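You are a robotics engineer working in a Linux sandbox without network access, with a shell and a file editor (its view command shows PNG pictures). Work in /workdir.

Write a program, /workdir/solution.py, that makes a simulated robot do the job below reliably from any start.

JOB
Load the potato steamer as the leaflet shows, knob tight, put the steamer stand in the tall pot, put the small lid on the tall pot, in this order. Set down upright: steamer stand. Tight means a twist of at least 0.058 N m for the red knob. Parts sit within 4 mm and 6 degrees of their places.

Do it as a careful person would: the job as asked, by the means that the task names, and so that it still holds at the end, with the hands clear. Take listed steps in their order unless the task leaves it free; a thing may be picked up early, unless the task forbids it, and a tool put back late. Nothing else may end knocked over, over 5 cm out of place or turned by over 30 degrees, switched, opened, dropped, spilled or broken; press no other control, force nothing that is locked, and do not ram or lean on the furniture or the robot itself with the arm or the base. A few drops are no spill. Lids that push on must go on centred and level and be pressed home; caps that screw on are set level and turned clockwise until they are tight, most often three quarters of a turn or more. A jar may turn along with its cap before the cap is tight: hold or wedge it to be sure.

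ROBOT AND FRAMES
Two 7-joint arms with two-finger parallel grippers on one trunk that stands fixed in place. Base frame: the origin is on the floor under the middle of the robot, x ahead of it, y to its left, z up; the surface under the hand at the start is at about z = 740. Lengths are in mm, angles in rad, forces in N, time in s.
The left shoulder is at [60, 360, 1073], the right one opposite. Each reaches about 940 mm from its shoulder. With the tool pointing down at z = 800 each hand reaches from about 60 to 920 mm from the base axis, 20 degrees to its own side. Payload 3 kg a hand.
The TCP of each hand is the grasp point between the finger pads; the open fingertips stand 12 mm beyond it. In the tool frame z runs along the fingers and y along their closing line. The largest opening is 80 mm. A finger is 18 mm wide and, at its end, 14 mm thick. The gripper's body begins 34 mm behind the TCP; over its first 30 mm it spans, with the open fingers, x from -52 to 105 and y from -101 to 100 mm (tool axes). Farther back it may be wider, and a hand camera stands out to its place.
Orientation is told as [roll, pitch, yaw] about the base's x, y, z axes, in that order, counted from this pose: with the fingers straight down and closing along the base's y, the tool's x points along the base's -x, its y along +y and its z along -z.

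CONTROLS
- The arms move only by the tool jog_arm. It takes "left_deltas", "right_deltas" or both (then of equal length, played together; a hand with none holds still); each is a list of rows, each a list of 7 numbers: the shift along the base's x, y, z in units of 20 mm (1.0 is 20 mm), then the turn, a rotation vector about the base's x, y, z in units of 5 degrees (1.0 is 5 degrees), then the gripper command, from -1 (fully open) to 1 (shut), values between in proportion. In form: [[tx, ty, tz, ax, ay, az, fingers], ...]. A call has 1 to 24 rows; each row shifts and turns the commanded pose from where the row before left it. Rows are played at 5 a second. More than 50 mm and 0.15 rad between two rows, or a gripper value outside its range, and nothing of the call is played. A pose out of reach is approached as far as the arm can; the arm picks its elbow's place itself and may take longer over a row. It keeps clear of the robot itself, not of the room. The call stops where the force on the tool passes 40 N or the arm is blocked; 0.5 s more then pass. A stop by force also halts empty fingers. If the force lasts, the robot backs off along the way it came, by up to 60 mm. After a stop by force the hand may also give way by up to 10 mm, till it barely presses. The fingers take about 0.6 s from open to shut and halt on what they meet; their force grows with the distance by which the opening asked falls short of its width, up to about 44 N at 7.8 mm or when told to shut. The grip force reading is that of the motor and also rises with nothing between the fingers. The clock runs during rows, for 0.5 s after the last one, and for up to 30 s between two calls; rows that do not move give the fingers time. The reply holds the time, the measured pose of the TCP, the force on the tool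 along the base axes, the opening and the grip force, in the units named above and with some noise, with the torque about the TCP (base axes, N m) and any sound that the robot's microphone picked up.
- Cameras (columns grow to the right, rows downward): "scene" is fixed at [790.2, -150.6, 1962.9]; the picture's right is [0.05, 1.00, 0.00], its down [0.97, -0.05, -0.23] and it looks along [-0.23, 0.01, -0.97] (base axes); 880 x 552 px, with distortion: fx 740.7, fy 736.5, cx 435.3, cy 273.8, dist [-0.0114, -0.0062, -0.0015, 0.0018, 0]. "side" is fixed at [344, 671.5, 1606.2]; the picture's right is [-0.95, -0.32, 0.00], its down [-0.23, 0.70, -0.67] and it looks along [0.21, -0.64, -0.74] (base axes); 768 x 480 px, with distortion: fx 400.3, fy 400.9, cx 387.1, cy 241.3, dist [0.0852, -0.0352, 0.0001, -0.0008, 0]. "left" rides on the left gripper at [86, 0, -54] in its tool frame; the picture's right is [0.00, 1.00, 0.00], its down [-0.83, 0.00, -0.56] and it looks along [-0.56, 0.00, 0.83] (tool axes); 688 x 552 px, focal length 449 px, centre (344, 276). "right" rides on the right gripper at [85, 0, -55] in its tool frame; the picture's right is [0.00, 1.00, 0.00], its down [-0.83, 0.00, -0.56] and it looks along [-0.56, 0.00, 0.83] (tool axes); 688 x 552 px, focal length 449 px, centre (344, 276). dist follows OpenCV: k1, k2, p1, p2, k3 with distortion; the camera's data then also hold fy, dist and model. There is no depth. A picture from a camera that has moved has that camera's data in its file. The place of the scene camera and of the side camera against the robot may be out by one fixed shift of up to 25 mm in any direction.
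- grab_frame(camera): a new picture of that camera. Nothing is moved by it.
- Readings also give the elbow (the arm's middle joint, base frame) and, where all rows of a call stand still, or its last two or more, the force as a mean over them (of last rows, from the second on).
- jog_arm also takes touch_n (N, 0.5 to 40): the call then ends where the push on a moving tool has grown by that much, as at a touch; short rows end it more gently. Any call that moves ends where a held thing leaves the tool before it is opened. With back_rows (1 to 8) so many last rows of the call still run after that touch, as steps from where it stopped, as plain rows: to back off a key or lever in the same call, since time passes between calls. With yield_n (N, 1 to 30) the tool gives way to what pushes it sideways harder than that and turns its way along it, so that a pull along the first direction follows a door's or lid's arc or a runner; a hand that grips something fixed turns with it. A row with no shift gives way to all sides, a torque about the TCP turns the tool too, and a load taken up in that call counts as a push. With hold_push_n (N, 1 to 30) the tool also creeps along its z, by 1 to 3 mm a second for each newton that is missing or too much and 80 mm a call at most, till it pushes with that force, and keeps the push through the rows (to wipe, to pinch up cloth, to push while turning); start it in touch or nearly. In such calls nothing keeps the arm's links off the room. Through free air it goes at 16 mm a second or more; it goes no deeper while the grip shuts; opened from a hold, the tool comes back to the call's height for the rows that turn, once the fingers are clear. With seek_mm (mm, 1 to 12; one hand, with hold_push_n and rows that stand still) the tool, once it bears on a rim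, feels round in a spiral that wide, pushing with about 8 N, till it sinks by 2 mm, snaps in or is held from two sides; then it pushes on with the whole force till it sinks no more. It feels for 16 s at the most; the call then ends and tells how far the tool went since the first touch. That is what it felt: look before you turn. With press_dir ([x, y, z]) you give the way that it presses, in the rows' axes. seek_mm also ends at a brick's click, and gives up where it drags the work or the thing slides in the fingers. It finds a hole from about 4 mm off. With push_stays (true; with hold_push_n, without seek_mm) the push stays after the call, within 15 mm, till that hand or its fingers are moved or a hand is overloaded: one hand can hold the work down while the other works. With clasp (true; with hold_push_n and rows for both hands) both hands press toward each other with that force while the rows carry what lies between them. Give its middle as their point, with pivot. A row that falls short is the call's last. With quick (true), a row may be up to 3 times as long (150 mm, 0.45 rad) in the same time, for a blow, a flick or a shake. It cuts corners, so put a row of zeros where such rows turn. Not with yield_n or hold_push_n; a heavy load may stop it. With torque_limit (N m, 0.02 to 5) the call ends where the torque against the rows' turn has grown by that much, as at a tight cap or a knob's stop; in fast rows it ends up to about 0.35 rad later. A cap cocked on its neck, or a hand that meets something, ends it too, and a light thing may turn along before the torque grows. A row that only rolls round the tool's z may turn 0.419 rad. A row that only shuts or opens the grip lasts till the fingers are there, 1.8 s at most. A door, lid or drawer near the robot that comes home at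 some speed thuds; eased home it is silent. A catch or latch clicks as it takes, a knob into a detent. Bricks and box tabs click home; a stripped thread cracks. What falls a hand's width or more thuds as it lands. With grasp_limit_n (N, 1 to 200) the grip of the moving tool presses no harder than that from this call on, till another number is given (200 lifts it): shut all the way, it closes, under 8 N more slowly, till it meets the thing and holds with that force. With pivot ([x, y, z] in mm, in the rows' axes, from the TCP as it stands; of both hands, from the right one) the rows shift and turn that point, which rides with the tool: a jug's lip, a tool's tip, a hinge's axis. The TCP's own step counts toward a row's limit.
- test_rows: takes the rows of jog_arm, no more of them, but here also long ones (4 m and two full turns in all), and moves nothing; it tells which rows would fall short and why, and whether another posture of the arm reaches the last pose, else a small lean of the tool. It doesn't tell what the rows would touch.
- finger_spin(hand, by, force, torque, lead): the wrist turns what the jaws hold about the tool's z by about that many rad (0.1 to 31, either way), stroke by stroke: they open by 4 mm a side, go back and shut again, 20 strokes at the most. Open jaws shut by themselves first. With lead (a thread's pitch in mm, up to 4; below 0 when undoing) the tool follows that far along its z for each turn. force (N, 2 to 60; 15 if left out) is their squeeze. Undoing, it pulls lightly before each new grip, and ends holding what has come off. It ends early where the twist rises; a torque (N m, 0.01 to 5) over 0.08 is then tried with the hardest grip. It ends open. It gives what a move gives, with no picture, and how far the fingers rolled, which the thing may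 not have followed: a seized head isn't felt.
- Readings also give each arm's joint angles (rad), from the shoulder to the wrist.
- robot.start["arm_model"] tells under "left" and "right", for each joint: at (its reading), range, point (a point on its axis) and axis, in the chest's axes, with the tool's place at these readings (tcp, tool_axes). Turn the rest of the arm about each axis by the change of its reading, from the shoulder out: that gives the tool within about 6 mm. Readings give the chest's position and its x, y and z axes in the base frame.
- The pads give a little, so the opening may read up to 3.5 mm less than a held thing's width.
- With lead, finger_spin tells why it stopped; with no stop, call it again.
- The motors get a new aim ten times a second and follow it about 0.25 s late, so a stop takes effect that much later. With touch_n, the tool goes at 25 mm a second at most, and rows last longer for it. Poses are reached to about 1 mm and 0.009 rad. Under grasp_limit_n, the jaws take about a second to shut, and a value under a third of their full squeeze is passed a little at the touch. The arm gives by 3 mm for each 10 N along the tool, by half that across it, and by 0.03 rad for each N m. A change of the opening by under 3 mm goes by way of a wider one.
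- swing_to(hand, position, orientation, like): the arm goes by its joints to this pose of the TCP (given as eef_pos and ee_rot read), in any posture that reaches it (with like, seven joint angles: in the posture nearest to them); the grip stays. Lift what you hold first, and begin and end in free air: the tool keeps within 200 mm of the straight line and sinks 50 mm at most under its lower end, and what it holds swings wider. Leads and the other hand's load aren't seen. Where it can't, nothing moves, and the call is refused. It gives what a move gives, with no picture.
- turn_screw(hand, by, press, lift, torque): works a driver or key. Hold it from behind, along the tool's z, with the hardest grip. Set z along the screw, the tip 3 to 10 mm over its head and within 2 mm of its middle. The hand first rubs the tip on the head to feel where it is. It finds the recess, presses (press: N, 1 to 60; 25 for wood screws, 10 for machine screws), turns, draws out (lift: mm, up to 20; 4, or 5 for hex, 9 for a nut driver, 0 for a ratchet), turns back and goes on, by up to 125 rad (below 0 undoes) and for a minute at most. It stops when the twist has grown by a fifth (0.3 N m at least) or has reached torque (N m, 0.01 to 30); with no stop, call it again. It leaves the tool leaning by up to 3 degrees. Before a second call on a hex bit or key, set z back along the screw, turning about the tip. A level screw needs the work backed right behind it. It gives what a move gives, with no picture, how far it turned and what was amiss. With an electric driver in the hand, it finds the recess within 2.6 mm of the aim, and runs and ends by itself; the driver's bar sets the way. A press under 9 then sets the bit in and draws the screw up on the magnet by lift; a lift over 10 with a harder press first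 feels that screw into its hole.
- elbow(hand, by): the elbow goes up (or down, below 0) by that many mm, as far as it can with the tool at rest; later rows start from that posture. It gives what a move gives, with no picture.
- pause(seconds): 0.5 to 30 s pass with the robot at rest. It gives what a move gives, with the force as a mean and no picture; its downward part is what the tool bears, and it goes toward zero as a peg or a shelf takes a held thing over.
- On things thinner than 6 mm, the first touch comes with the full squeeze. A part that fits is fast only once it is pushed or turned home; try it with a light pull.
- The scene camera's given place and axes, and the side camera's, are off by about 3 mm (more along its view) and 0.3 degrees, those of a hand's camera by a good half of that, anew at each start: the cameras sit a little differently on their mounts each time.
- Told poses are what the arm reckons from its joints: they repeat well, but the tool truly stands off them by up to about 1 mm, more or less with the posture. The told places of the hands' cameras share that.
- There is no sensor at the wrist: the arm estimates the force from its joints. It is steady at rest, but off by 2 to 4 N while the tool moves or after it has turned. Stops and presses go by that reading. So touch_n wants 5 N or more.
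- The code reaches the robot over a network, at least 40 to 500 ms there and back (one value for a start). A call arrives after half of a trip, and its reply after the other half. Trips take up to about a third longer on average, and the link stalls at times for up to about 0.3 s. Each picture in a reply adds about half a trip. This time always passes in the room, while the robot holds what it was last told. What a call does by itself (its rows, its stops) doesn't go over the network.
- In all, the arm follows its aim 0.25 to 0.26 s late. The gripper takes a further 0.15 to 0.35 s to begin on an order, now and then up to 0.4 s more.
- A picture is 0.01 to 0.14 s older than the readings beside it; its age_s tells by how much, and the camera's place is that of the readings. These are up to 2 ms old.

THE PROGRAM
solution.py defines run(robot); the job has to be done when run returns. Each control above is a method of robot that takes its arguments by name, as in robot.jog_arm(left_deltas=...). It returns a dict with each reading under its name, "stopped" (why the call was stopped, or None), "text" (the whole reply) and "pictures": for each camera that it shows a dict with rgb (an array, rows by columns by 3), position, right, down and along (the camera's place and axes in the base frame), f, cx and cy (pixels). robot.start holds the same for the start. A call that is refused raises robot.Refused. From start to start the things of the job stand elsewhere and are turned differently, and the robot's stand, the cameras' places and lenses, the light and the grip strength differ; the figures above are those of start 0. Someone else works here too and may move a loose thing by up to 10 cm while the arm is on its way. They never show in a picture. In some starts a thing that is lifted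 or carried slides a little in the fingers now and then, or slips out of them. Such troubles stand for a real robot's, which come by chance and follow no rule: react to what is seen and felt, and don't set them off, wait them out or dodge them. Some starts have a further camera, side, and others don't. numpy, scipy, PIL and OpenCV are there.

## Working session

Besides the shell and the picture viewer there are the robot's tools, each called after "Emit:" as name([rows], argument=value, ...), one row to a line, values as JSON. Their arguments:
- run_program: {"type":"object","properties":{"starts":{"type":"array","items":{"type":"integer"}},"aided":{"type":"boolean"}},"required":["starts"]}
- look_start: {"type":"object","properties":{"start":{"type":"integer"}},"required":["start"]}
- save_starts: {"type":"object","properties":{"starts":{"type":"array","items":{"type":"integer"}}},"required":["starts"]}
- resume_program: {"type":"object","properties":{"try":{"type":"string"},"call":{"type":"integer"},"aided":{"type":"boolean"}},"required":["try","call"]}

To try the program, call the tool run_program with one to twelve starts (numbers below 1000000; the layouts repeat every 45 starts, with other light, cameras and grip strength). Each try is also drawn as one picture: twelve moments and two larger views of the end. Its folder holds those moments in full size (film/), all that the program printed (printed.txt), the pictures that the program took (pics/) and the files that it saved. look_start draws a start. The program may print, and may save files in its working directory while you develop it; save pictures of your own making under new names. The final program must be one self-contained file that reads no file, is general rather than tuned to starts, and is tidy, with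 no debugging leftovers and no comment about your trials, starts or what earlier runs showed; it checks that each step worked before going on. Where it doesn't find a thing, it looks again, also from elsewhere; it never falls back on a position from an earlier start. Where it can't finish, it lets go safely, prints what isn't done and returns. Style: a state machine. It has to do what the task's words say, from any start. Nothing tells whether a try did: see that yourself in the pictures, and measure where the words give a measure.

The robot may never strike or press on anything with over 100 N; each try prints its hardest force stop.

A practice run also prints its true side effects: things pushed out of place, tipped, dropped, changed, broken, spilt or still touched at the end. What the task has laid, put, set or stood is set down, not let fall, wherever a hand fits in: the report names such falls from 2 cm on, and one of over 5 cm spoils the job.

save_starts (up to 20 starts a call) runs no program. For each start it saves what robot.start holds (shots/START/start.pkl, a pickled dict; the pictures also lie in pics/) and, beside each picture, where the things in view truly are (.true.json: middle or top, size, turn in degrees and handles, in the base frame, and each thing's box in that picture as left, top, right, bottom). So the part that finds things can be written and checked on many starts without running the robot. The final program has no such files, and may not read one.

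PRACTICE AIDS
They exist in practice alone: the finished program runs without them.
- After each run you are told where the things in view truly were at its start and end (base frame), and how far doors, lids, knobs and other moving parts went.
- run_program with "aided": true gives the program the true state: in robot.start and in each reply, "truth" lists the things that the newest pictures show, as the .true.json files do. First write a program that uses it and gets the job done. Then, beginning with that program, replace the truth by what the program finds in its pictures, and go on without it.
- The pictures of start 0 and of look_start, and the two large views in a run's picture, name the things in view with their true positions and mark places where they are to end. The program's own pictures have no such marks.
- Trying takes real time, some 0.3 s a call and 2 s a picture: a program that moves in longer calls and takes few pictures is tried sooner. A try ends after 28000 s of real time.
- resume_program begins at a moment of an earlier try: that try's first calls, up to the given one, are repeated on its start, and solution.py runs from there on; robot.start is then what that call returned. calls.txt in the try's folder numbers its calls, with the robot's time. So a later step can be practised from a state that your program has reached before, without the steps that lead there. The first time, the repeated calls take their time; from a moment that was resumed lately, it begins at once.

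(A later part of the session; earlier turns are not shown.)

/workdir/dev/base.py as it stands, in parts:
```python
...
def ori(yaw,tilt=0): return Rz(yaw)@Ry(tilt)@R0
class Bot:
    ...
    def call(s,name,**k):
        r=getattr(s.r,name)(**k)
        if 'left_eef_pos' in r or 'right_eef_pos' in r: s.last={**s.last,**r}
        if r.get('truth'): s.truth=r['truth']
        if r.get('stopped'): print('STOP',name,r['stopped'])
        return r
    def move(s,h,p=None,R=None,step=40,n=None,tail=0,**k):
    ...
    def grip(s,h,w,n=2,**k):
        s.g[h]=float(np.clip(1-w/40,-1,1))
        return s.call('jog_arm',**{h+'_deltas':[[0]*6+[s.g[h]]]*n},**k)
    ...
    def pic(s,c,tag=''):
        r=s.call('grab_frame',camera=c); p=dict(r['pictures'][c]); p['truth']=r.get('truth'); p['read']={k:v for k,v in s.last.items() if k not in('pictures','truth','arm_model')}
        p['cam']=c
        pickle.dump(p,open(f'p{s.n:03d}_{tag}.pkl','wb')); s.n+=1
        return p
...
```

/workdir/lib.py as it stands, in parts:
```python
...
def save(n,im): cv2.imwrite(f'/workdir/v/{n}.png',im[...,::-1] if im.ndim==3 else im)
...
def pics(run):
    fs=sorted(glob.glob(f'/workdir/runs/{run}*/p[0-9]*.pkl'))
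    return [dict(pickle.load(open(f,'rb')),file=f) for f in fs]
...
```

Emit:
resume_program(try="004_start1", call=51, aided=true)

```text
start 1: the program ran to its end; ended at 200 s after 66 calls; force stops 0; side effects: steam knob is still touched; picture: runs/005_start1/film.png
truly, at the start (base frame, mm): steamer stand middle [591.0, 64.0, 819.0], turned 17.0 degrees; steaming plate middle [460.0, 415.0, 765.0], turned -90.0 degrees; scrubbed potato middle [443.0, -60.0, 758.0], turned -177.0 degrees; scrubbed potato middle [424.0, -4.0, 754.0], turned -153.0 degrees; scrubbed potato middle [358.0, -148.0, 754.0], turned -114.0 degrees; steaming plate middle [460.0, 245.0, 765.0], turned -90.0 degrees; scrubbed potato middle [412.0, 102.0, 754.0], turned -174.0 degrees; scrubbed potato middle [460.0, -125.0, 758.0], turned -82.0 degrees; scrubbed potato middle [521.0, -187.0, 758.0], turned 67.0 degrees; steaming plate middle [620.0, 415.0, 765.0], turned -90.0 degrees; scrubbed potato middle [360.0, -13.0, 754.0], turned 112.0 degrees; scrubbed potato middle [377.0, -230.0, 754.0], turned -67.0 degrees; scrubbed potato middle [711.0, 78.0, 754.0], turned -20.0 degrees; red knob middle [683.0, 205.0, 757.0], turned -101.0 degrees; tall pot middle [568.0, -365.0, 824.0], turned -98.0 degrees; small lid middle [670.0, -140.0, 771.0], turned -90.0 degrees
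truly, at the end (base frame, mm): steamer stand middle [591.0, 64.0, 820.0], turned 17.0 degrees; steaming plate middle [592.0, 64.0, 781.0], turned 4.0 degrees; scrubbed potato middle [439.0, -52.0, 758.0], turned -176.0 degrees; scrubbed potato middle [554.0, 42.0, 777.0], turned -147.0 degrees; scrubbed potato middle [355.0, -146.0, 754.0], turned -113.0 degrees; steaming plate middle [591.0, 64.0, 823.0], turned -119.0 degrees; scrubbed potato middle [588.0, 107.0, 777.0], turned 119.0 degrees; scrubbed potato middle [456.0, -118.0, 758.0], turned -83.0 degrees; scrubbed potato middle [517.0, -180.0, 758.0], turned 68.0 degrees; steaming plate middle [590.0, 64.0, 865.0], turned 0.0 degrees; scrubbed potato middle [360.0, -13.0, 754.0], turned 112.0 degrees; scrubbed potato middle [377.0, -230.0, 754.0], turned -67.0 degrees; scrubbed potato middle [711.0, 78.0, 754.0], turned -20.0 degrees; red knob middle [591.0, 64.0, 905.0], turned -101.0 degrees; tall pot middle [568.0, -365.0, 824.0], turned -98.0 degrees; small lid middle [670.0, -140.0, 771.0], turned -90.0 degrees
, 1.578, 0.476]
seat [('stand', [591.0, 64.0, 819.0], 17.0, 0, [740.0, 899.0]), ('plate', [592.0, 64.0, 781.0], 4.0, 0, [760.0, 802.0]), ('otato', [555.0, 41.0, 777.0], -147.0, 0, [762.0, 791.0]), ('plate', [591.0, 64.0, 823.0], -119.0, 0, [802.0, 844.0]), ('otato', [589.0, 107.0, 777.0], 119.0, 0, [762.0, 791.0])]
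at t 162.4 [620.2, 414.6, 780.5] [0.007, 0.782, -1.215] F [-4.3, -0.3, 2.7] T [-0.19, -0.38, 0.02] gap 49.7 0.0 [0.29, 0.731, -0.22, 1.861, -0.642, 1.047, -0.651]
STOP jog_arm stopped in row 13 (left hand): the force on the tool changed by as much as was asked; the commanded pose now lies on the row's line, as far along as the tool got
seat t 174.6 [591.2, 63.8, 880.8] [0.005, 0.782, 0.356] F [3.1, 0.5, 1.2] T [0.17, -0.06, 0.06] gap 17.5 33.6 [0.473, 0.796, -0.164, 1.4, 0.567, 1.63, 0.503]
seat [('stand', [591.0, 64.0, 819.0], 17.0, 0, [740.0, 899.0]), ('plate', [592.0, 64.0, 781.0], 4.0, 0, [760.0, 802.0]), ('otato', [555.0, 41.0, 776.0], -147.0, 0, [762.0, 791.0]), ('plate', [591.0, 64.0, 823.0], -119.0, 0, [802.0, 844.0]), ('otato', [589.0, 106.0, 777.0], 119.0, 0, [762.0, 791.0]), ('plate', [591.0, 63.0, 865.0], 0.0, 0, [844.0, 886.0])]
knob t 188.6 [682.8, 204.7, 766.6] [-0.004, -0.001, 0.0] F [-0.9, -2.4, 1.8] T [0.26, 0.07, 0.05] gap 29.0 33.1 [0.459, 0.761, -0.22, 1.813, 0.276, 0.595, 0.068]
above [('stand', [591.0, 64.0, 819.0], 17.0, 0, [740.0, 899.0]), ('plate', [592.0, 64.0, 781.0], 4.0, 0, [760.0, 802.0]), ('otato', [555.0, 41.0, 777.0], -147.0, 0, [762.0, 791.0]), ('plate', [591.0, 64.0, 823.0], -119.0, 0, [802.0, 844.0]), ('otato', [589.0, 107.0, 777.0], 119.0, 0, [762.0, 791.0]), ('plate', [591.0, 64.0, 865.0], 0.0, 0, [844.0, 886.0]), (' knob', [591.0, 64.0, 917.0], -101.0, 0, [903.0, 931.0])]
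STOP jog_arm stopped in row 8 (left hand): the force on the tool changed by as much as was asked; the commanded pose now lies on the row's line, as far along as the tool got
set t 199.0 [590.8, 64.6, 914.6] [0.0, 0.0, 0.0] F [-1.5, 3.5, 0.8] T [-0.33, -0.11, -0.15] gap 29.0 33.1 [0.737, 0.382, -0.239, 1.991, 0.126, 0.782, 0.426]
set [('stand', [591.0, 64.0, 820.0], 17.0, 0, [740.0, 899.0]), ('plate', [592.0, 64.0, 781.0], 4.0, 0, [760.0, 802.0]), ('otato', [554.0, 42.0, 777.0], -147.0, 0, [762.0, 791.0]), ('plate', [591.0, 64.0, 823.0], -119.0, 0, [802.0, 844.0]), ('otato', [588.0, 107.0, 777.0], 119.0, 0, [763.0, 791.0]), ('plate', [590.0, 64.0, 865.0], 0.0, 0, [844.0, 886.0]), (' knob', [591.0, 64.0, 905.0], -101.0, 0, [892.0, 919.0])]
```

```bash
cd /workdir; head -22 runs/005*/printed.txt | cut -c1-330; tail -1 runs/005*/calls.txt; cat > dev/e4.py <<'E'
def run(robot):
    b=Bot(robot); L='left';Rr='right'; b.g[L]=1
    S=np.array([591,64,0.])
    b.pic(Rr)
    def rep(tag):
        print(tag,b.last['t'],b.last['left_eef_pos'],b.last['left_wrist_force'],b.last['left_wrist_torque'],b.last['left_finger_gap'],[(t['name'][-5:],t['yaw'],t['foot_top_z'][0]) for t in b.truth if np.hypot(*(np.array(t['centre'])-S)[:2])<20])
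    rep('0')
    for k in range(14):
        r=b.call('finger_spin',hand=L,by=1.5,force=20,torque=0.15,lead=1.0)
        print(r['text'].split('chest axes')[1][55:]); rep(k)
        if 'rose' in r['text'] or r['stopped']: break
    b.pic(L,'end');b.pic(Rr)
E
cat dev/base.py dev/e4.py > solution.py
```

```text
potato t 90.8 [411.4, 102.3, 757.8] [0.003, -0.346, -0.004] F [2.2, 1.3, 0.7] T [-0.16, 0.3, -0.04] gap 29.2 12.6 [-0.476, 0.74, 0.948, 2.499, -1.899, 0.696, 2.065]
STOP jog_arm stopped in row 5 (left hand): the force on the tool changed by as much as was asked; the commanded pose now lies on the row's line, as far along as the tool got
down t 99.7 [590.9, 106.4, 786.6] [-0.003, -0.347, -1.222] F [0.8, 1.0, 3.2] T [-0.05, 0.2, -0.01] gap 29.2 12.6 [-0.742, 1.164, 1.07, 2.075, -1.375, 0.607, -0.07]
down [('stand', [591.0, 64.0, 819.0], 17.0, 0, [740.0, 899.0]), ('plate', [592.0, 64.0, 781.0], 0.0, 2, [757.0, 806.0]), ('otato', [591.0, 106.0, 783.0], 116.0, 0, [769.0, 797.0])]
rel [('stand', [591.0, 64.0, 819.0], 17.0, 0, [740.0, 899.0]), ('plate', [591.0, 64.0, 781.0], 2.0, 2, [757.0, 806.0]), ('otato', [590.0, 107.0, 775.0], 118.0, 2, [760.0, 790.0])]
potato t 116.2 [424.9, -5.8, 765.2] [-0.012, -0.351, 0.475] F [0.9, -2.9, 5.3] T [0.1, 0.27, -0.12] gap 29.2 13.1 [1.004, 0.522, -0.208, 2.293, -0.808, 0.323, 2.07]
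STOP jog_arm stopped in row 6 (left hand): the force on the tool changed by as much as was asked; the commanded pose now lies on the row's line, as far along as the tool got
down t 125.8 [554.3, 41.8, 786.7] [0.0, -0.351, 0.52] F [-1.6, 1.5, -0.2] T [0.01, -0.12, 0.16] gap 29.2 12.9 [0.867, 0.592, -0.278, 2.124, -0.517, 0.346, 1.646]
down [('stand', [591.0, 64.0, 819.0], 17.0, 0, [740.0, 899.0]), ('plate', [592.0, 63.0, 781.0], 2.0, 2, [757.0, 805.0]), ('otato', [555.0, 42.0, 776.0], -149.0, 2, [761.0, 790.0]), ('otato', [590.0, 106.0, 778.0], 118.0, 2, [763.0, 792.0])]
rel [('stand', [591.0, 64.0, 819.0], 17.0, 0, [740.0, 899.0]), ('plate', [591.0, 63.0, 781.0], 5.0, 2, [757.0, 806.0]), ('otato', [554.0, 41.0, 775.0], -147.0, 2, [760.0, 790.0]), ('otato', [586.0, 104.0, 777.0], 120.0, 12, [760.0, 795.0])]
at t 137.5 [460.5, 244.5, 780.2] [-0.003, 0.783, 0.869] F [-0.5, 0.6, -0.4] T [0.01, -0.09, 0.17] gap 50.1 0.0 [0.365, 0.51, -0.293, 2.274, 0.855, 1.126, 0.257]
STOP jog_arm stopped in row 22 (left hand): the force on the tool changed by as much as was asked; the commanded pose now lies on the row's line, as far along as the tool got
seat t 151.3 [591.6, 64.1, 838.2] [0.0, 0.786, 0.354] F [-0.1, 0.1, 0.8] T [0.07, -0.19, 0.16] gap 16.8 33.2 [0.463, 0.866, -0.15, 1.389, 0.574, 1.578, 0.476]
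seat [('stand', [591.0, 64.0, 819.0], 17.0, 0, [740.0, 899.0]), ('plate', [592.0, 64.0, 781.0], 4.0, 0, [760.0, 802.0]), ('otato', [555.0, 41.0, 777.0], -147.0, 0, [762.0, 791.0]), ('plate', [591.0, 64.0, 823.0], -119.0, 0, [802.0, 844.0]), ('otato', [589.0, 107.0, 777.0], 119.0, 0, [762.0, 791.0])]
at t 162.4 [620.2, 414.6, 780.5] [0.007, 0.782, -1.215] F [-4.3, -0.3, 2.7] T [-0.19, -0.38, 0.02] gap 49.7 0.0 [0.29, 0.731, -0.22, 1.861, -0.642, 1.047, -0.651]
STOP jog_arm stopped in row 13 (left hand): the force on the tool changed by as much as was asked; the commanded pose now lies on the row's line, as far along as the tool got
seat t 174.6 [591.2, 63.8, 880.8] [0.005, 0.782, 0.356] F [3.1, 0.5, 1.2] T [0.17, -0.06, 0.06] gap 17.5 33.6 [0.473, 0.796, -0.164, 1.4, 0.567, 1.63, 0.503]
seat [('stand', [591.0, 64.0, 819.0], 17.0, 0, [740.0, 899.0]), ('plate', [592.0, 64.0, 781.0], 4.0, 0, [760.0, 802.0]), ('otato', [555.0, 41.0, 776.0], -147.0, 0, [762.0, 791.0]), ('plate', [591.0, 64.0, 823.0], -119.0, 0, [802.0, 844.0]), ('otato', [589.0, 106.0, 777.0], 119.0, 0, [762.0, 791.0]), ('plate', [591.0, 63.0, 865.0
knob t 188.6 [682.8, 204.7, 766.6] [-0.004, -0.001, 0.0] F [-0.9, -2.4, 1.8] T [0.26, 0.07, 0.05] gap 29.0 33.1 [0.459, 0.761, -0.22, 1.813, 0.276, 0.595, 0.068]
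above [('stand', [591.0, 64.0, 819.0], 17.0, 0, [740.0, 899.0]), ('plate', [592.0, 64.0, 781.0], 4.0, 0, [760.0, 802.0]), ('otato', [555.0, 41.0, 777.0], -147.0, 0, [762.0, 791.0]), ('plate', [591.0, 64.0, 823.0], -119.0, 0, [802.0, 844.0]), ('otato', [589.0, 107.0, 777.0], 119.0, 0, [762.0, 791.0]), ('plate', [591.0, 64.0, 865.
STOP jog_arm stopped in row 8 (left hand): the force on the tool changed by as much as was asked; the commanded pose now lies on the row's line, as far along as the tool got
set t 199.0 [590.8, 64.6, 914.6] [0.0, 0.0, 0.0] F [-1.5, 3.5, 0.8] T [-0.33, -0.11, -0.15] gap 29.0 33.1 [0.737, 0.382, -0.239, 1.991, 0.126, 0.782, 0.426]
117 199.3 s grab_frame
```

Emit:
resume_program(try="005_start1", call=117, aided=true)

```text
start 1: the program ran to its end; ended at 428 s after 17 calls; force stops 0; side effects: none; picture: runs/006_start1/film.png
truly, at the start (base frame, mm): steamer stand middle [591.0, 64.0, 819.0], turned 17.0 degrees; steaming plate middle [460.0, 415.0, 765.0], turned -90.0 degrees; scrubbed potato middle [443.0, -60.0, 758.0], turned -177.0 degrees; scrubbed potato middle [424.0, -4.0, 754.0], turned -153.0 degrees; scrubbed potato middle [358.0, -148.0, 754.0], turned -114.0 degrees; steaming plate middle [460.0, 245.0, 765.0], turned -90.0 degrees; scrubbed potato middle [412.0, 102.0, 754.0], turned -174.0 degrees; scrubbed potato middle [460.0, -125.0, 758.0], turned -82.0 degrees; scrubbed potato middle [521.0, -187.0, 758.0], turned 67.0 degrees; steaming plate middle [620.0, 415.0, 765.0], turned -90.0 degrees; scrubbed potato middle [360.0, -13.0, 754.0], turned 112.0 degrees; scrubbed potato middle [377.0, -230.0, 754.0], turned -67.0 degrees; scrubbed potato middle [711.0, 78.0, 754.0], turned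 -20.0 degrees; red knob middle [683.0, 205.0, 757.0], turned -101.0 degrees; tall pot middle [568.0, -365.0, 824.0], turned -98.0 degrees; small lid middle [670.0, -140.0, 771.0], turned -90.0 degrees
truly, at the end (base frame, mm): steamer stand middle [595.0, 64.0, 819.0], turned 6.0 degrees; steaming plate middle [595.0, 64.0, 781.0], turned -8.0 degrees; scrubbed potato middle [439.0, -52.0, 758.0], turned -176.0 degrees; scrubbed potato middle [556.0, 46.0, 777.0], turned -159.0 degrees; scrubbed potato middle [355.0, -146.0, 754.0], turned -113.0 degrees; steaming plate middle [595.0, 65.0, 823.0], turned -131.0 degrees; scrubbed potato middle [603.0, 107.0, 776.0], turned 107.0 degrees; scrubbed potato middle [456.0, -118.0, 758.0], turned -83.0 degrees; scrubbed potato middle [517.0, -180.0, 758.0], turned 68.0 degrees; steaming plate middle [595.0, 65.0, 865.0], turned -12.0 degrees; scrubbed potato middle [360.0, -13.0, 754.0], turned 112.0 degrees; scrubbed potato middle [377.0, -230.0, 754.0], turned -67.0 degrees; scrubbed potato middle [711.0, 78.0, 754.0], turned -20.0 degrees; red knob middle [595.0, 64.0, 902.0], turned 140.0 degrees; tall pot middle [568.0, -365.0, 824.0], turned -98.0 degrees; small lid middle [670.0, -140.0, 771.0], turned -90.0 degrees
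rs rolled: 1.501
strokes: 2
3 245.8 [589.4, 62.1, 913.1] [-2.2, 4.2, 6.0] [-0.54, -0.44, -0.01] 45.3 [('stand', 13.0, 740.0), ('plate', 0.0, 760.0), ('plate', -123.0, 802.0), ('plate', -4.0, 844.0), (' knob', -84.0, 891.0)]
ingers rolled: 1.501
strokes: 2
4 260.9 [589.4, 62.4, 912.6] [-0.9, 3.7, 5.9] [-0.55, -0.36, 0.18] 45.1 [('stand', 13.0, 740.0), ('plate', 0.0, 760.0), ('plate', -123.0, 802.0), ('plate', -4.0, 844.0), (' knob', -170.0, 891.0)]
ingers rolled: 1.501
strokes: 2
5 283.5 [589.6, 62.1, 912.1] [-1.9, 4.7, 5.8] [-0.53, -0.4, -0.03] 45.3 [('stand', 13.0, 740.0), ('plate', 0.0, 760.0), ('plate', -124.0, 802.0), ('plate', -5.0, 844.0), (' knob', 104.0, 891.0)]
ingers rolled: 1.501
strokes: 2
6 298.5 [590.1, 61.7, 912.2] [-1.8, 4.0, 5.0] [-0.49, -0.25, 0.12] 45.1 [('stand', 13.0, 740.0), ('plate', 0.0, 760.0), ('plate', -123.0, 802.0), ('plate', -4.0, 844.0), (' knob', 18.0, 890.0)]
ingers rolled: 1.501
strokes: 2
7 321.1 [589.9, 61.7, 911.8] [-2.0, 3.3, 6.2] [-0.31, -0.27, -0.05] 45.3 [('stand', 13.0, 740.0), ('plate', 0.0, 760.0), ('plate', -124.0, 802.0), ('plate', -5.0, 844.0), (' knob', -67.0, 890.0)]
ingers rolled: 1.501
strokes: 2
8 336.3 [589.8, 61.7, 911.3] [-4.3, 4.7, 6.2] [-0.72, -0.5, 0.01] 45.1 [('stand', 12.0, 740.0), ('plate', -1.0, 760.0), ('plate', -124.0, 802.0), ('plate', -5.0, 844.0), (' knob', -153.0, 890.0)]
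ingers rolled: 1.501
strokes: 2
9 358.9 [591.4, 63.7, 910.8] [-1.6, 2.4, 5.7] [-0.37, -0.25, 0.03] 45.3 [('stand', 9.0, 740.0), ('plate', -4.0, 760.0), ('plate', -128.0, 802.0), ('plate', -9.0, 844.0), (' knob', 122.0, 890.0)]
ingers rolled: 1.501
strokes: 2
10 374.2 [591.1, 64.3, 910.3] [-0.8, 4.6, 4.9] [-0.57, -0.09, 0.11] 45.3 [('stand', 8.0, 740.0), ('plate', -5.0, 760.0), ('plate', -128.0, 802.0), ('plate', -9.0, 844.0), (' knob', 36.0, 889.0)]
ingers rolled: 1.501
strokes: 2
11 388.9 [591.7, 65.4, 910.0] [-2.2, 4.1, 4.5] [-0.5, -0.32, 0.08] 45.3 [('stand', 8.0, 740.0), ('plate', -5.0, 760.0), ('plate', -128.0, 802.0), ('plate', -10.0, 844.0), (' knob', -49.0, 889.0)]
ingers rolled: 1.501
strokes: 2
12 411.6 [592.3, 64.5, 910.0] [-2.0, 4.6, 5.8] [-0.6, -0.26, 0.17] 45.3 [('stand', 8.0, 740.0), ('plate', -5.0, 760.0), ('plate', -128.0, 802.0), ('plate', -9.0, 844.0), (' knob', -134.0, 889.0)]
ingers rolled: 1.501
strokes: 2
13 426.6 [593.2, 65.1, 909.6] [-2.0, 3.2, 5.6] [-0.42, -0.41, 0.07] 45.3 [('stand', 6.0, 740.0), ('plate', -8.0, 760.0), ('plate', -131.0, 802.0), ('plate', -12.0, 844.0), (' knob', 140.0, 889.0)]
```

```bash
cd /workdir; head -8 runs/006*/printed.txt | cut -c1-230; tail -1 runs/006*/calls.txt; cat > dev/e4.py <<'E'
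def run(robot):
    b=Bot(robot); L='left';Rr='right'; b.g[L]=1
    S=np.array([591,64,0.])
    b.pic(Rr)
    def rep(tag):
        print(tag,b.last['t'],b.last['left_eef_pos'],b.last['left_ee_rot'],b.last['left_wrist_force'],b.last['left_wrist_torque'],b.last['left_finger_gap'],[(t['name'][-5:],t['yaw'],t['foot_top_z'][0]) for t in b.truth if np.hypot(*(np.array(t['centre'])-S)[:2])<20])
    rep('0')
    for k in range(2):
        r=b.call('finger_spin',hand=L,by=[20,3][k],force=20,torque=0.15,lead=1.0)
        print({k:v for k,v in r.items() if k not in('text','truth','pictures') and not k.startswith(('left_','right_','chest'))}); rep(k)
    b.pic(L,'end');b.pic(Rr)
    print([t for t in b.truth if 'knob' in t['name']])
E
cat dev/base.py dev/e4.py > solution.py
```

```text
0 199.3 [590.6, 64.5, 914.5] [-1.4, 3.5, 0.8] [-0.33, -0.09, -0.12] 29.0 [('stand', 17.0, 740.0), ('plate', 4.0, 760.0), ('plate', -119.0, 802.0), ('plate', 0.0, 844.0), (' knob', -101.0, 892.0)]
ingers rolled: 1.501
strokes: 2
0 207.4 [590.7, 63.3, 914.4] [-0.4, 3.4, 6.2] [-0.44, -0.13, -0.12] 45.1 [('stand', 16.0, 740.0), ('plate', 3.0, 760.0), ('plate', -120.0, 802.0), ('plate', -1.0, 844.0), (' knob', 173.0, 892.0)]
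ingers rolled: 1.501
strokes: 2
1 215.4 [590.4, 63.4, 914.1] [-1.9, 3.3, 7.6] [-0.47, -0.36, 0.0] 45.1 [('stand', 15.0, 740.0), ('plate', 2.0, 760.0), ('plate', -121.0, 802.0), ('plate', -2.0, 844.0), (' knob', 87.0, 891.0)]
ingers rolled: 1.501
134 427.6 s grab_frame
```

Emit:
resume_program(try="006_start1", call=134, aided=true)

```text
start 1: the program ran to its end; ended at 520 s after 5 calls; force stops 0; side effects: none; picture: runs/007_start1/film.png
truly, at the start (base frame, mm): steamer stand middle [591.0, 64.0, 819.0], turned 17.0 degrees; steaming plate middle [460.0, 415.0, 765.0], turned -90.0 degrees; scrubbed potato middle [443.0, -60.0, 758.0], turned -177.0 degrees; scrubbed potato middle [424.0, -4.0, 754.0], turned -153.0 degrees; scrubbed potato middle [358.0, -148.0, 754.0], turned -114.0 degrees; steaming plate middle [460.0, 245.0, 765.0], turned -90.0 degrees; scrubbed potato middle [412.0, 102.0, 754.0], turned -174.0 degrees; scrubbed potato middle [460.0, -125.0, 758.0], turned -82.0 degrees; scrubbed potato middle [521.0, -187.0, 758.0], turned 67.0 degrees; steaming plate middle [620.0, 415.0, 765.0], turned -90.0 degrees; scrubbed potato middle [360.0, -13.0, 754.0], turned 112.0 degrees; scrubbed potato middle [377.0, -230.0, 754.0], turned -67.0 degrees; scrubbed potato middle [711.0, 78.0, 754.0], turned -20.0 degrees; red knob middle [683.0, 205.0, 757.0], turned -101.0 degrees; tall pot middle [568.0, -365.0, 824.0], turned -98.0 degrees; small lid middle [670.0, -140.0, 771.0], turned -90.0 degrees
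truly, at the end (base frame, mm): steamer stand middle [591.0, 65.0, 819.0], turned -76.0 degrees; steaming plate middle [591.0, 65.0, 781.0], turned -90.0 degrees; scrubbed potato middle [439.0, -52.0, 758.0], turned -176.0 degrees; scrubbed potato middle [355.0, -146.0, 754.0], turned -113.0 degrees; steaming plate middle [592.0, 65.0, 823.0], turned 147.0 degrees; scrubbed potato middle [634.0, 63.0, 776.0], turned 25.0 degrees; scrubbed potato middle [456.0, -118.0, 758.0], turned -83.0 degrees; scrubbed potato middle [517.0, -180.0, 758.0], turned 68.0 degrees; steaming plate middle [591.0, 65.0, 865.0], turned -94.0 degrees; scrubbed potato middle [360.0, -13.0, 754.0], turned 112.0 degrees; scrubbed potato middle [377.0, -230.0, 754.0], turned -67.0 degrees; scrubbed potato middle [711.0, 78.0, 754.0], turned -20.0 degrees; red knob middle [591.0, 65.0, 899.0], turned 135.0 degrees; tall pot middle [568.0, -365.0, 824.0], turned -98.0 degrees; small lid middle [670.0, -140.0, 771.0], turned -90.0 degrees; potato tray middle [456.0, -116.0, 746.0], turned -90.0 degrees
0 427.6 [592.8, 65.2, 909.6] [0.005, 0.019, 2.034] [-2.2, 2.8, 5.3] [-0.37, -0.42, 0.09] 45.3 [('stand', 6.0, 740.0), ('plate', -8.0, 760.0), ('plate', -131.0, 802.0), ('plate', -12.0, 844.0), (' knob', 140.0, 889.0)]
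{'stopped': None, 't': 493.1, 'fingers rolled': 15.882, 'strokes': 6}
0 493.1 [592.3, 64.1, 912.9] [0.007, 0.019, 1.857] [-2.5, 1.9, 3.7] [-0.27, -0.37, 0.13] 45.3 [('stand', 2.0, 740.0), ('plate', -11.0, 760.0), ('plate', -135.0, 802.0), ('plate', -16.0, 844.0), (' knob', -52.0, 886.0)]
{'stopped': None, 't': 519.1, 'fingers rolled': 3.002, 'strokes': 3}
1 519.1 [591.5, 65.8, 912.6] [0.022, 0.014, 1.995] [-0.4, 1.6, 4.2] [-0.05, -0.15, 0.03] 45.3 [('stand', -76.0, 740.0), ('plate', -90.0, 760.0), ('plate', 147.0, 802.0), ('plate', -94.0, 844.0), (' knob', 135.0, 886.0)]
[{'name': 'red knob', 'centre': [591.0, 65.0, 899.0], 'size': [30.0, 30.0, 27.0], 'yaw': 135.0, 'tilt': 0, 'foot_top_z': [886.0, 913.0]}]
```

```bash
cd /workdir; cat > dev/e4.py <<'E'
def run(robot):
    b=Bot(robot); L='left';Rr='right'; b.g[L]=1-45/40
    S=np.array([594.5,64,0.])
    b.pic(Rr)
    def rep(tag):
        print(tag,b.last['t'],b.last['left_eef_pos'],round(np.degrees(b.last['left_ee_rot'][2])),b.last['left_wrist_force'],b.last['left_wrist_torque'][2],b.last['left_finger_gap'],[(t['yaw'],t['foot_top_z'][0]) for t in b.truth if t['name'][-4:] in('knob','tand')])
    rep('0')
    for k in range(3):
        b.move(L,S+[0,0,910-k*.8],ori(-40)); b.move(L,S+[0,0,910-k*.8],ori(100)); b.grip(L,0,n=1);rep('shut')
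        r=b.call('jog_arm',left_deltas=[[0,0,-1/20/24,0,0,-3,1]]*18+[[0]*6+[1]]*3);rep('turned')
        b.grip(L,45,n=1);rep('open')
    b.move(L,S+[0,0,907.6],ori(-40)); b.move(L,S+[0,0,907.6],ori(100)); b.grip(L,0,n=1);rep('shut')
    b.call('jog_arm',left_deltas=[[0,0,-1/20,0,0,0,1]]*3);rep('push')
    for k in range(18):
        r=b.call('jog_arm',left_deltas=[[0,0,0,0,0,-1.5,1]]*2+[[0]*6+[1]]*6);rep(k)
        if 'sound' in r['text']: print(r['text'][-200:])
    b.grip(L,45,n=6);rep('open')
E
cat dev/base.py dev/e4.py > solution.py
```

```text
(no output)
```

Emit:
resume_program(try="006_start1", call=134, aided=true)

```text
start 1: the program ran to its end; ended at 484 s after 39 calls; force stops 0; side effects: none; picture: runs/008_start1/film.png
truly, at the start (base frame, mm): steamer stand middle [591.0, 64.0, 819.0], turned 17.0 degrees; steaming plate middle [460.0, 415.0, 765.0], turned -90.0 degrees; scrubbed potato middle [443.0, -60.0, 758.0], turned -177.0 degrees; scrubbed potato middle [424.0, -4.0, 754.0], turned -153.0 degrees; scrubbed potato middle [358.0, -148.0, 754.0], turned -114.0 degrees; steaming plate middle [460.0, 245.0, 765.0], turned -90.0 degrees; scrubbed potato middle [412.0, 102.0, 754.0], turned -174.0 degrees; scrubbed potato middle [460.0, -125.0, 758.0], turned -82.0 degrees; scrubbed potato middle [521.0, -187.0, 758.0], turned 67.0 degrees; steaming plate middle [620.0, 415.0, 765.0], turned -90.0 degrees; scrubbed potato middle [360.0, -13.0, 754.0], turned 112.0 degrees; scrubbed potato middle [377.0, -230.0, 754.0], turned -67.0 degrees; scrubbed potato middle [711.0, 78.0, 754.0], turned -20.0 degrees; red knob middle [683.0, 205.0, 757.0], turned -101.0 degrees; tall pot middle [568.0, -365.0, 824.0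], turned -98.0 degrees; small lid middle [670.0, -140.0, 771.0], turned -90.0 degrees
truly, at the end (base frame, mm): steamer stand middle [595.0, 65.0, 819.0], turned -1.0 degrees; steaming plate middle [595.0, 65.0, 781.0], turned -15.0 degrees; scrubbed potato middle [439.0, -52.0, 758.0], turned -176.0 degrees; scrubbed potato middle [554.0, 51.0, 777.0], turned -166.0 degrees; scrubbed potato middle [355.0, -146.0, 754.0], turned -113.0 degrees; steaming plate middle [595.0, 65.0, 823.0], turned -138.0 degrees; scrubbed potato middle [609.0, 106.0, 776.0], turned 99.0 degrees; scrubbed potato middle [456.0, -118.0, 758.0], turned -83.0 degrees; scrubbed potato middle [517.0, -180.0, 758.0], turned 68.0 degrees; steaming plate middle [595.0, 65.0, 865.0], turned -19.0 degrees; scrubbed potato middle [360.0, -13.0, 754.0], turned 112.0 degrees; scrubbed potato middle [377.0, -230.0, 754.0], turned -67.0 degrees; scrubbed potato middle [711.0, 78.0, 754.0], turned -20.0 degrees; red knob middle [595.0, 65.0, 902.0], turned 61.0 degrees; tall pot middle [568.0, -365.0, 824.0], turned -98.0 degrees; small lid middle [670.0, -140.0, 771.0], turned -90.0 degrees
 889.0)]
shut 442.5 [594.1, 63.9, 909.1] 100 [-1.6, 2.9, 4.6] 0.1 29.2 [(2.0, 740.0), (120.0, 889.0)]
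turned 444.1 [594.2, 63.8, 909.1] 80 [0.6, 2.3, 4.3] -0.06 29.2 [(0.0, 740.0), (100.0, 889.0)]
open 445.6 [594.2, 63.9, 909.1] 80 [-1.7, 2.3, 4.9] -0.07 45.1 [(0.0, 740.0), (100.0, 889.0)]
shut 449.7 [594.7, 64.0, 908.9] 100 [-1.0, 3.9, 3.8] -0.08 29.4 [(0.0, 740.0), (100.0, 889.0)]
turned 451.0 [594.7, 64.1, 908.9] 80 [-0.7, 1.3, 3.6] 0.1 29.4 [(-1.0, 740.0), (80.0, 888.0)]
open 452.6 [594.7, 64.2, 908.9] 80 [-1.8, 1.7, 3.6] 0.0 45.3 [(-1.0, 740.0), (80.0, 889.0)]
shut 457.2 [594.4, 64.5, 908.2] 100 [-1.5, 3.6, 4.7] 0.09 29.2 [(-1.0, 740.0), (80.0, 889.0)]
push 458.8 [594.6, 64.1, 907.9] 100 [-0.2, 3.7, 11.2] 0.04 29.2 [(-1.0, 740.0), (80.0, 889.0)]
0 461.3 [594.5, 64.1, 907.9] 85 [0.7, 3.4, 8.5] -0.03 29.2 [(-1.0, 740.0), (65.0, 888.0)]
1 462.6 [594.7, 64.1, 907.8] 81 [-2.1, 2.5, 8.6] -0.06 29.2 [(-1.0, 740.0), (61.0, 888.0)]
2 463.6 [594.8, 64.1, 907.8] 81 [-2.5, 2.5, 8.5] -0.09 29.2 [(-1.0, 740.0), (61.0, 888.0)]
3 464.7 [594.8, 64.1, 907.8] 81 [-2.0, 2.1, 8.5] -0.13 29.2 [(-1.0, 740.0), (61.0, 888.0)]
4 465.9 [594.8, 64.1, 907.8] 81 [-2.4, 2.0, 8.4] -0.12 29.2 [(-1.0, 740.0), (61.0, 888.0)]
5 467.0 [594.8, 64.1, 907.8] 81 [-2.4, 1.7, 8.8] -0.13 29.2 [(-1.0, 740.0), (61.0, 888.0)]
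6 468.1 [594.8, 64.1, 907.8] 81 [-2.8, 2.0, 8.8] -0.13 29.2 [(-1.0, 740.0), (61.0, 888.0)]
7 469.2 [594.8, 64.1, 907.8] 81 [-2.4, 1.8, 8.5] -0.14 29.2 [(-1.0, 740.0), (61.0, 888.0)]
8 470.5 [594.8, 64.1, 907.8] 81 [-2.4, 1.8, 8.4] -0.13 29.2 [(-1.0, 740.0), (61.0, 888.0)]
9 471.6 [594.8, 64.1, 907.8] 81 [-2.6, 1.9, 8.6] -0.13 29.2 [(-1.0, 740.0), (61.0, 888.0)]
10 472.8 [594.8, 64.1, 907.8] 81 [-2.5, 2.1, 8.6] -0.12 29.2 [(-1.0, 740.0), (61.0, 888.0)]
11 473.9 [594.8, 64.1, 907.8] 81 [-2.2, 1.9, 8.6] -0.12 29.2 [(-1.0, 740.0), (61.0, 888.0)]
12 475.2 [594.8, 64.1, 907.7] 81 [-2.0, 1.9, 8.7] -0.13 29.2 [(-1.0, 740.0), (61.0, 888.0)]
13 476.3 [594.8, 64.1, 907.7] 81 [-2.1, 1.9, 8.7] -0.13 29.2 [(-1.0, 740.0), (61.0, 888.0)]
14 477.4 [594.8, 64.1, 907.7] 81 [-2.0, 2.1, 8.7] -0.13 29.2 [(-1.0, 740.0), (61.0, 888.0)]
15 478.5 [594.8, 64.1, 907.7] 81 [-2.1, 2.0, 8.6] -0.13 29.2 [(-1.0, 740.0), (61.0, 888.0)]
16 479.6 [594.8, 64.1, 907.7] 81 [-2.2, 2.0, 8.7] -0.14 29.2 [(-1.0, 740.0), (61.0, 888.0)]
17 480.7 [594.8, 64.1, 907.7] 81 [-2.1, 2.0, 8.8] -0.12 29.2 [(-1.0, 740.0), (61.0, 888.0)]
open 483.6 [594.8, 64.1, 907.8] 81 [-2.4, 1.0, 3.2] -0.16 45.1 [(-1.0, 740.0), (61.0, 888.0)]
```

```bash
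cd /workdir; head -8 runs/008*/printed.txt | cut -c1-400; ls runs/008*/film; python3 -c "
from lib import *
im=cv2.imread(glob.glob('runs/008*/film.png')[0])[...,::-1];print(im.shape)
save('a',im[im.shape[0]//2:])"
```

```text
0 427.6 [592.8, 65.2, 909.6] 117 [-2.2, 2.8, 5.3] 0.09 45.3 [(6.0, 740.0), (140.0, 889.0)]
shut 434.4 [594.0, 63.9, 910.2] 100 [0.1, 3.0, 4.7] 0.02 29.2 [(6.0, 740.0), (140.0, 889.0)]
turned 436.6 [593.6, 64.2, 910.3] 80 [-0.3, 2.7, 4.4] 0.0 29.0 [(3.0, 740.0), (120.0, 889.0)]
open 438.2 [593.2, 64.0, 910.5] 80 [-2.1, 2.7, 4.5] 0.03 45.1 [(2.0, 740.0), (121.0, 889.0)]
shut 442.5 [594.1, 63.9, 909.1] 100 [-1.6, 2.9, 4.6] 0.1 29.2 [(2.0, 740.0), (120.0, 889.0)]
turned 444.1 [594.2, 63.8, 909.1] 80 [0.6, 2.3, 4.3] -0.06 29.2 [(0.0, 740.0), (100.0, 889.0)]
open 445.6 [594.2, 63.9, 909.1] 80 [-1.7, 2.3, 4.9] -0.07 45.1 [(0.0, 740.0), (100.0, 889.0)]
shut 449.7 [594.7, 64.0, 908.9] 100 [-1.0, 3.9, 3.8] -0.08 29.4 [(0.0, 740.0), (100.0, 889.0)]
00_427s.png
01_427s.png
02_450s.png
03_450s.png
04_450s.png
05_450s.png
06_474s.png
07_474s.png
08_474s.png
09_474s.png
10_484s.png
11_484s.png
(1000, 1280, 3)
```

View /workdir/v/a.png

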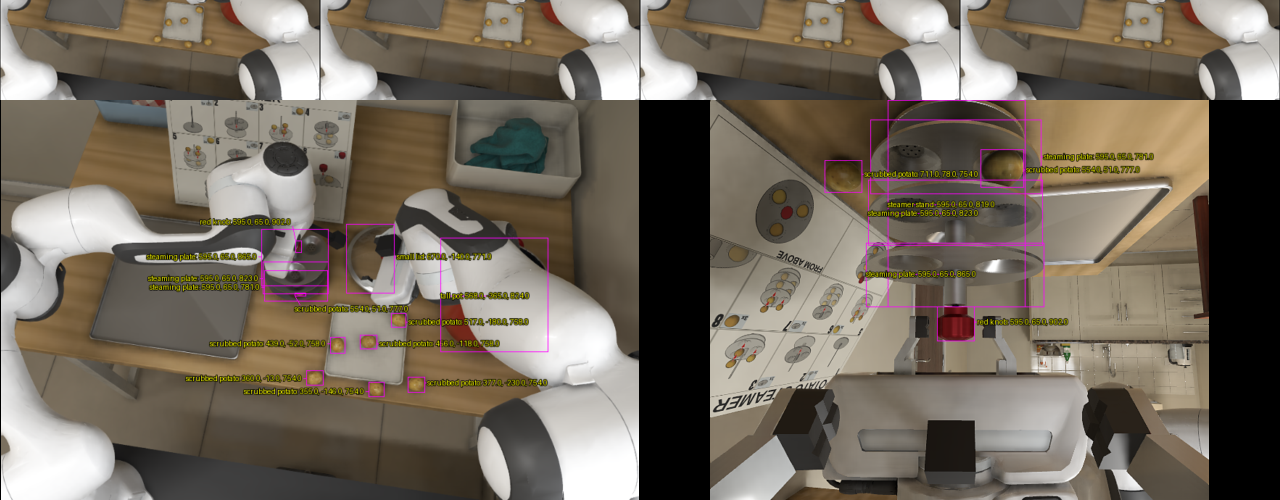

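```bash
cd /workdir; python3 - <<'E'
s=open('dev/e4.py').read()
s=s.replace("    rep('0')\n","""    rep('0')
    r=b.move(L,S+[0,0,910],ori(40));print(r['text'][-400:],[k for k in r if not k.startswith(('left_','right_'))])
    b.move(Rr,[500,-300,1100],ori(30,-20))
""")
open('dev/e4.py','w').write(s)
E
cat dev/base.py dev/e4.py > solution.py
```

```text
(no output)
```

Emit:
resume_program(try="006_start1", call=134, aided=true)

```text
start 1: the program ran to its end; ended at 487 s after 41 calls; force stops 0; side effects: none; picture: runs/009_start1/film.png
truly, at the start (base frame, mm): steamer stand middle [591.0, 64.0, 819.0], turned 17.0 degrees; steaming plate middle [460.0, 415.0, 765.0], turned -90.0 degrees; scrubbed potato middle [443.0, -60.0, 758.0], turned -177.0 degrees; scrubbed potato middle [424.0, -4.0, 754.0], turned -153.0 degrees; scrubbed potato middle [358.0, -148.0, 754.0], turned -114.0 degrees; steaming plate middle [460.0, 245.0, 765.0], turned -90.0 degrees; scrubbed potato middle [412.0, 102.0, 754.0], turned -174.0 degrees; scrubbed potato middle [460.0, -125.0, 758.0], turned -82.0 degrees; scrubbed potato middle [521.0, -187.0, 758.0], turned 67.0 degrees; steaming plate middle [620.0, 415.0, 765.0], turned -90.0 degrees; scrubbed potato middle [360.0, -13.0, 754.0], turned 112.0 degrees; scrubbed potato middle [377.0, -230.0, 754.0], turned -67.0 degrees; scrubbed potato middle [711.0, 78.0, 754.0], turned -20.0 degrees; red knob middle [683.0, 205.0, 757.0], turned -101.0 degrees; tall pot middle [568.0, -365.0, 824.0], turned -98.0 degrees; small lid middle [670.0, -140.0, 771.0], turned -90.0 degrees
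truly, at the end (base frame, mm): steamer stand middle [595.0, 65.0, 819.0], turned -1.0 degrees; steaming plate middle [595.0, 65.0, 781.0], turned -14.0 degrees; scrubbed potato middle [439.0, -52.0, 758.0], turned -176.0 degrees; scrubbed potato middle [554.0, 51.0, 776.0], turned -165.0 degrees; scrubbed potato middle [355.0, -146.0, 754.0], turned -113.0 degrees; steaming plate middle [595.0, 65.0, 823.0], turned -137.0 degrees; scrubbed potato middle [608.0, 107.0, 776.0], turned 100.0 degrees; scrubbed potato middle [456.0, -118.0, 758.0], turned -83.0 degrees; scrubbed potato middle [517.0, -180.0, 758.0], turned 68.0 degrees; steaming plate middle [595.0, 65.0, 865.0], turned -18.0 degrees; scrubbed potato middle [360.0, -13.0, 754.0], turned 112.0 degrees; scrubbed potato middle [377.0, -230.0, 754.0], turned -67.0 degrees; scrubbed potato middle [711.0, 78.0, 754.0], turned -20.0 degrees; red knob middle [595.0, 65.0, 902.0], turned 62.0 degrees; tall pot middle [568.0, -365.0, 824.0], turned -98.0 degrees; small lid middle [670.0, -140.0, 771.0], turned -90.0 degrees
]
shut 445.3 [594.6, 64.3, 909.1] 100 [-2.6, 2.5, 5.4] 0.01 29.2 [(5.0, 740.0), (121.0, 889.0)]
turned 446.8 [594.9, 64.6, 909.0] 80 [-2.1, 3.9, 3.8] -0.01 29.2 [(2.0, 740.0), (101.0, 889.0)]
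open 448.4 [594.4, 64.1, 909.1] 80 [-1.7, 3.8, 3.3] -0.21 45.1 [(3.0, 740.0), (101.0, 889.0)]
shut 453.1 [594.5, 63.9, 908.3] 100 [-0.6, 2.6, 4.4] -0.06 29.4 [(3.0, 740.0), (101.0, 889.0)]
turned 454.8 [593.0, 63.4, 908.0] 81 [-2.3, 2.0, 4.2] 0.07 29.4 [(0.0, 740.0), (81.0, 889.0)]
open 456.4 [592.9, 63.5, 908.1] 81 [-2.5, 2.1, 3.9] 0.07 45.3 [(0.0, 740.0), (81.0, 889.0)]
shut 460.9 [594.0, 64.1, 907.5] 100 [-1.4, 1.9, 4.4] -0.01 29.2 [(0.0, 740.0), (81.0, 888.0)]
push 462.4 [593.9, 64.1, 907.5] 100 [-2.0, 2.2, 8.5] 0.0 29.2 [(0.0, 740.0), (81.0, 888.0)]
0 464.9 [593.7, 63.9, 907.5] 85 [-3.5, 3.1, 7.5] -0.27 29.2 [(0.0, 740.0), (66.0, 888.0)]
1 466.0 [594.7, 64.4, 907.7] 80 [0.2, 3.8, 10.2] 0.0 29.2 [(-1.0, 740.0), (62.0, 888.0)]
2 467.1 [594.7, 64.4, 907.6] 80 [0.1, 3.3, 10.6] -0.01 29.2 [(-1.0, 740.0), (62.0, 888.0)]
3 468.2 [594.7, 64.4, 907.6] 80 [0.0, 3.4, 10.3] -0.02 29.2 [(-1.0, 740.0), (62.0, 888.0)]
4 469.4 [594.6, 64.4, 907.6] 80 [-0.2, 3.3, 10.0] -0.04 29.2 [(-1.0, 740.0), (62.0, 888.0)]
5 470.7 [594.6, 64.4, 907.6] 80 [-0.2, 3.2, 10.0] -0.03 29.2 [(-1.0, 740.0), (62.0, 888.0)]
6 471.8 [594.6, 64.4, 907.6] 80 [-0.2, 3.4, 10.2] -0.03 29.2 [(-1.0, 740.0), (62.0, 888.0)]
7 472.8 [594.6, 64.4, 907.6] 80 [-0.3, 3.5, 10.4] -0.03 29.2 [(-1.0, 740.0), (62.0, 888.0)]
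8 473.9 [594.6, 64.3, 907.6] 80 [0.1, 3.3, 10.1] -0.02 29.2 [(-1.0, 740.0), (62.0, 888.0)]
9 475.2 [594.6, 64.3, 907.6] 80 [0.3, 3.2, 10.2] -0.04 29.2 [(-1.0, 740.0), (62.0, 888.0)]
10 476.3 [594.6, 64.3, 907.6] 80 [0.1, 3.2, 10.1] -0.05 29.2 [(-1.0, 740.0), (62.0, 888.0)]
11 477.4 [594.6, 64.3, 907.6] 80 [0.1, 3.5, 10.2] -0.05 29.2 [(-1.0, 740.0), (62.0, 888.0)]
12 478.5 [594.6, 64.3, 907.6] 80 [-0.2, 3.4, 10.0] -0.05 29.2 [(-1.0, 740.0), (62.0, 888.0)]
13 479.6 [594.6, 64.3, 907.6] 80 [-0.3, 3.3, 10.1] -0.06 29.2 [(-1.0, 740.0), (62.0, 888.0)]
14 480.7 [594.5, 64.3, 907.6] 80 [-0.3, 3.3, 10.2] -0.04 29.2 [(-1.0, 740.0), (62.0, 888.0)]
15 481.8 [594.5, 64.3, 907.6] 80 [-0.1, 3.2, 10.1] -0.05 29.2 [(-1.0, 740.0), (62.0, 888.0)]
16 482.9 [594.5, 64.3, 907.6] 80 [-0.4, 2.8, 10.1] -0.07 29.2 [(-1.0, 740.0), (62.0, 888.0)]
17 483.9 [594.5, 64.2, 907.6] 80 [-0.4, 2.6, 10.3] -0.07 29.2 [(-1.0, 740.0), (62.0, 888.0)]
open 486.9 [594.6, 64.3, 907.7] 80 [-2.3, 0.8, 4.8] -0.05 45.1 [(-1.0, 740.0), (62.0, 888.0)]
```

```bash
cd /workdir; head -12 runs/009*/printed.txt | cut -c1-700; python3 -c "
from lib import *
print(pics('009')[0]['read']['text'])"
```

```text
0 427.6 [592.8, 65.2, 909.6] 117 [-2.2, 2.8, 5.3] 0.09 45.3 [(6.0, 740.0), (140.0, 889.0)]
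.838, 1.4]
right_wrist_force: [0.3, 1.9, 0.4]
right_wrist_torque: [0.23, 0.09, 0.09]
right_finger_gap: 80.0
right_grasp_force: 0.1
right_joint angles: [0.422, 0.168, -0.07, 2.307, 1.396, 0.719, -2.187]
right_elbow: [184.1, -310.0, 1370.9]
left joints allow a turn about the tool's z of: [0.0, -5.585]
chest position: [0.1, -0.2, 1072.9]
chest axes: [[1.0, 0.0, 0.0], [0.0, 1.0, 0.0], [0.0, 0.0, 1.0]] ['stopped', 'text', 't', 'left hand out of reach, approached as far as the arm can', "left joints allow a turn about the tool's z of", 'chest position', 'chest axes', 'truth', 'pictures']
shut 438.0 [594.7, 63.6, 909.8] 100 [-3.4, 2.5, 5.7] 0.04 29.2 [(6.0, 740.0), (140.0, 889.0)]
taken
```

```bash
cd /workdir; python3 - <<'E'
s=open('dev/e4.py').read()
s=s.replace("""r=b.move(L,S+[0,0,910],ori(40));print(r['text'][-400:],[k for k in r if not k.startswith(('left_','right_'))])
    b.move(Rr,[500,-300,1100],ori(30,-20))""","""b.move(Rr,[500,-300,1100],ori(30,-20));b.move(L,S+[0,0,910],ori(-150))""")
s=s.replace("b.last['t'],b.last['left_eef_pos'],","b.last['left_eef_pos'][2],")
open('dev/e4.py','w').write(s)
E
cat dev/base.py dev/e4.py > solution.py
```

```text
(no output)
```

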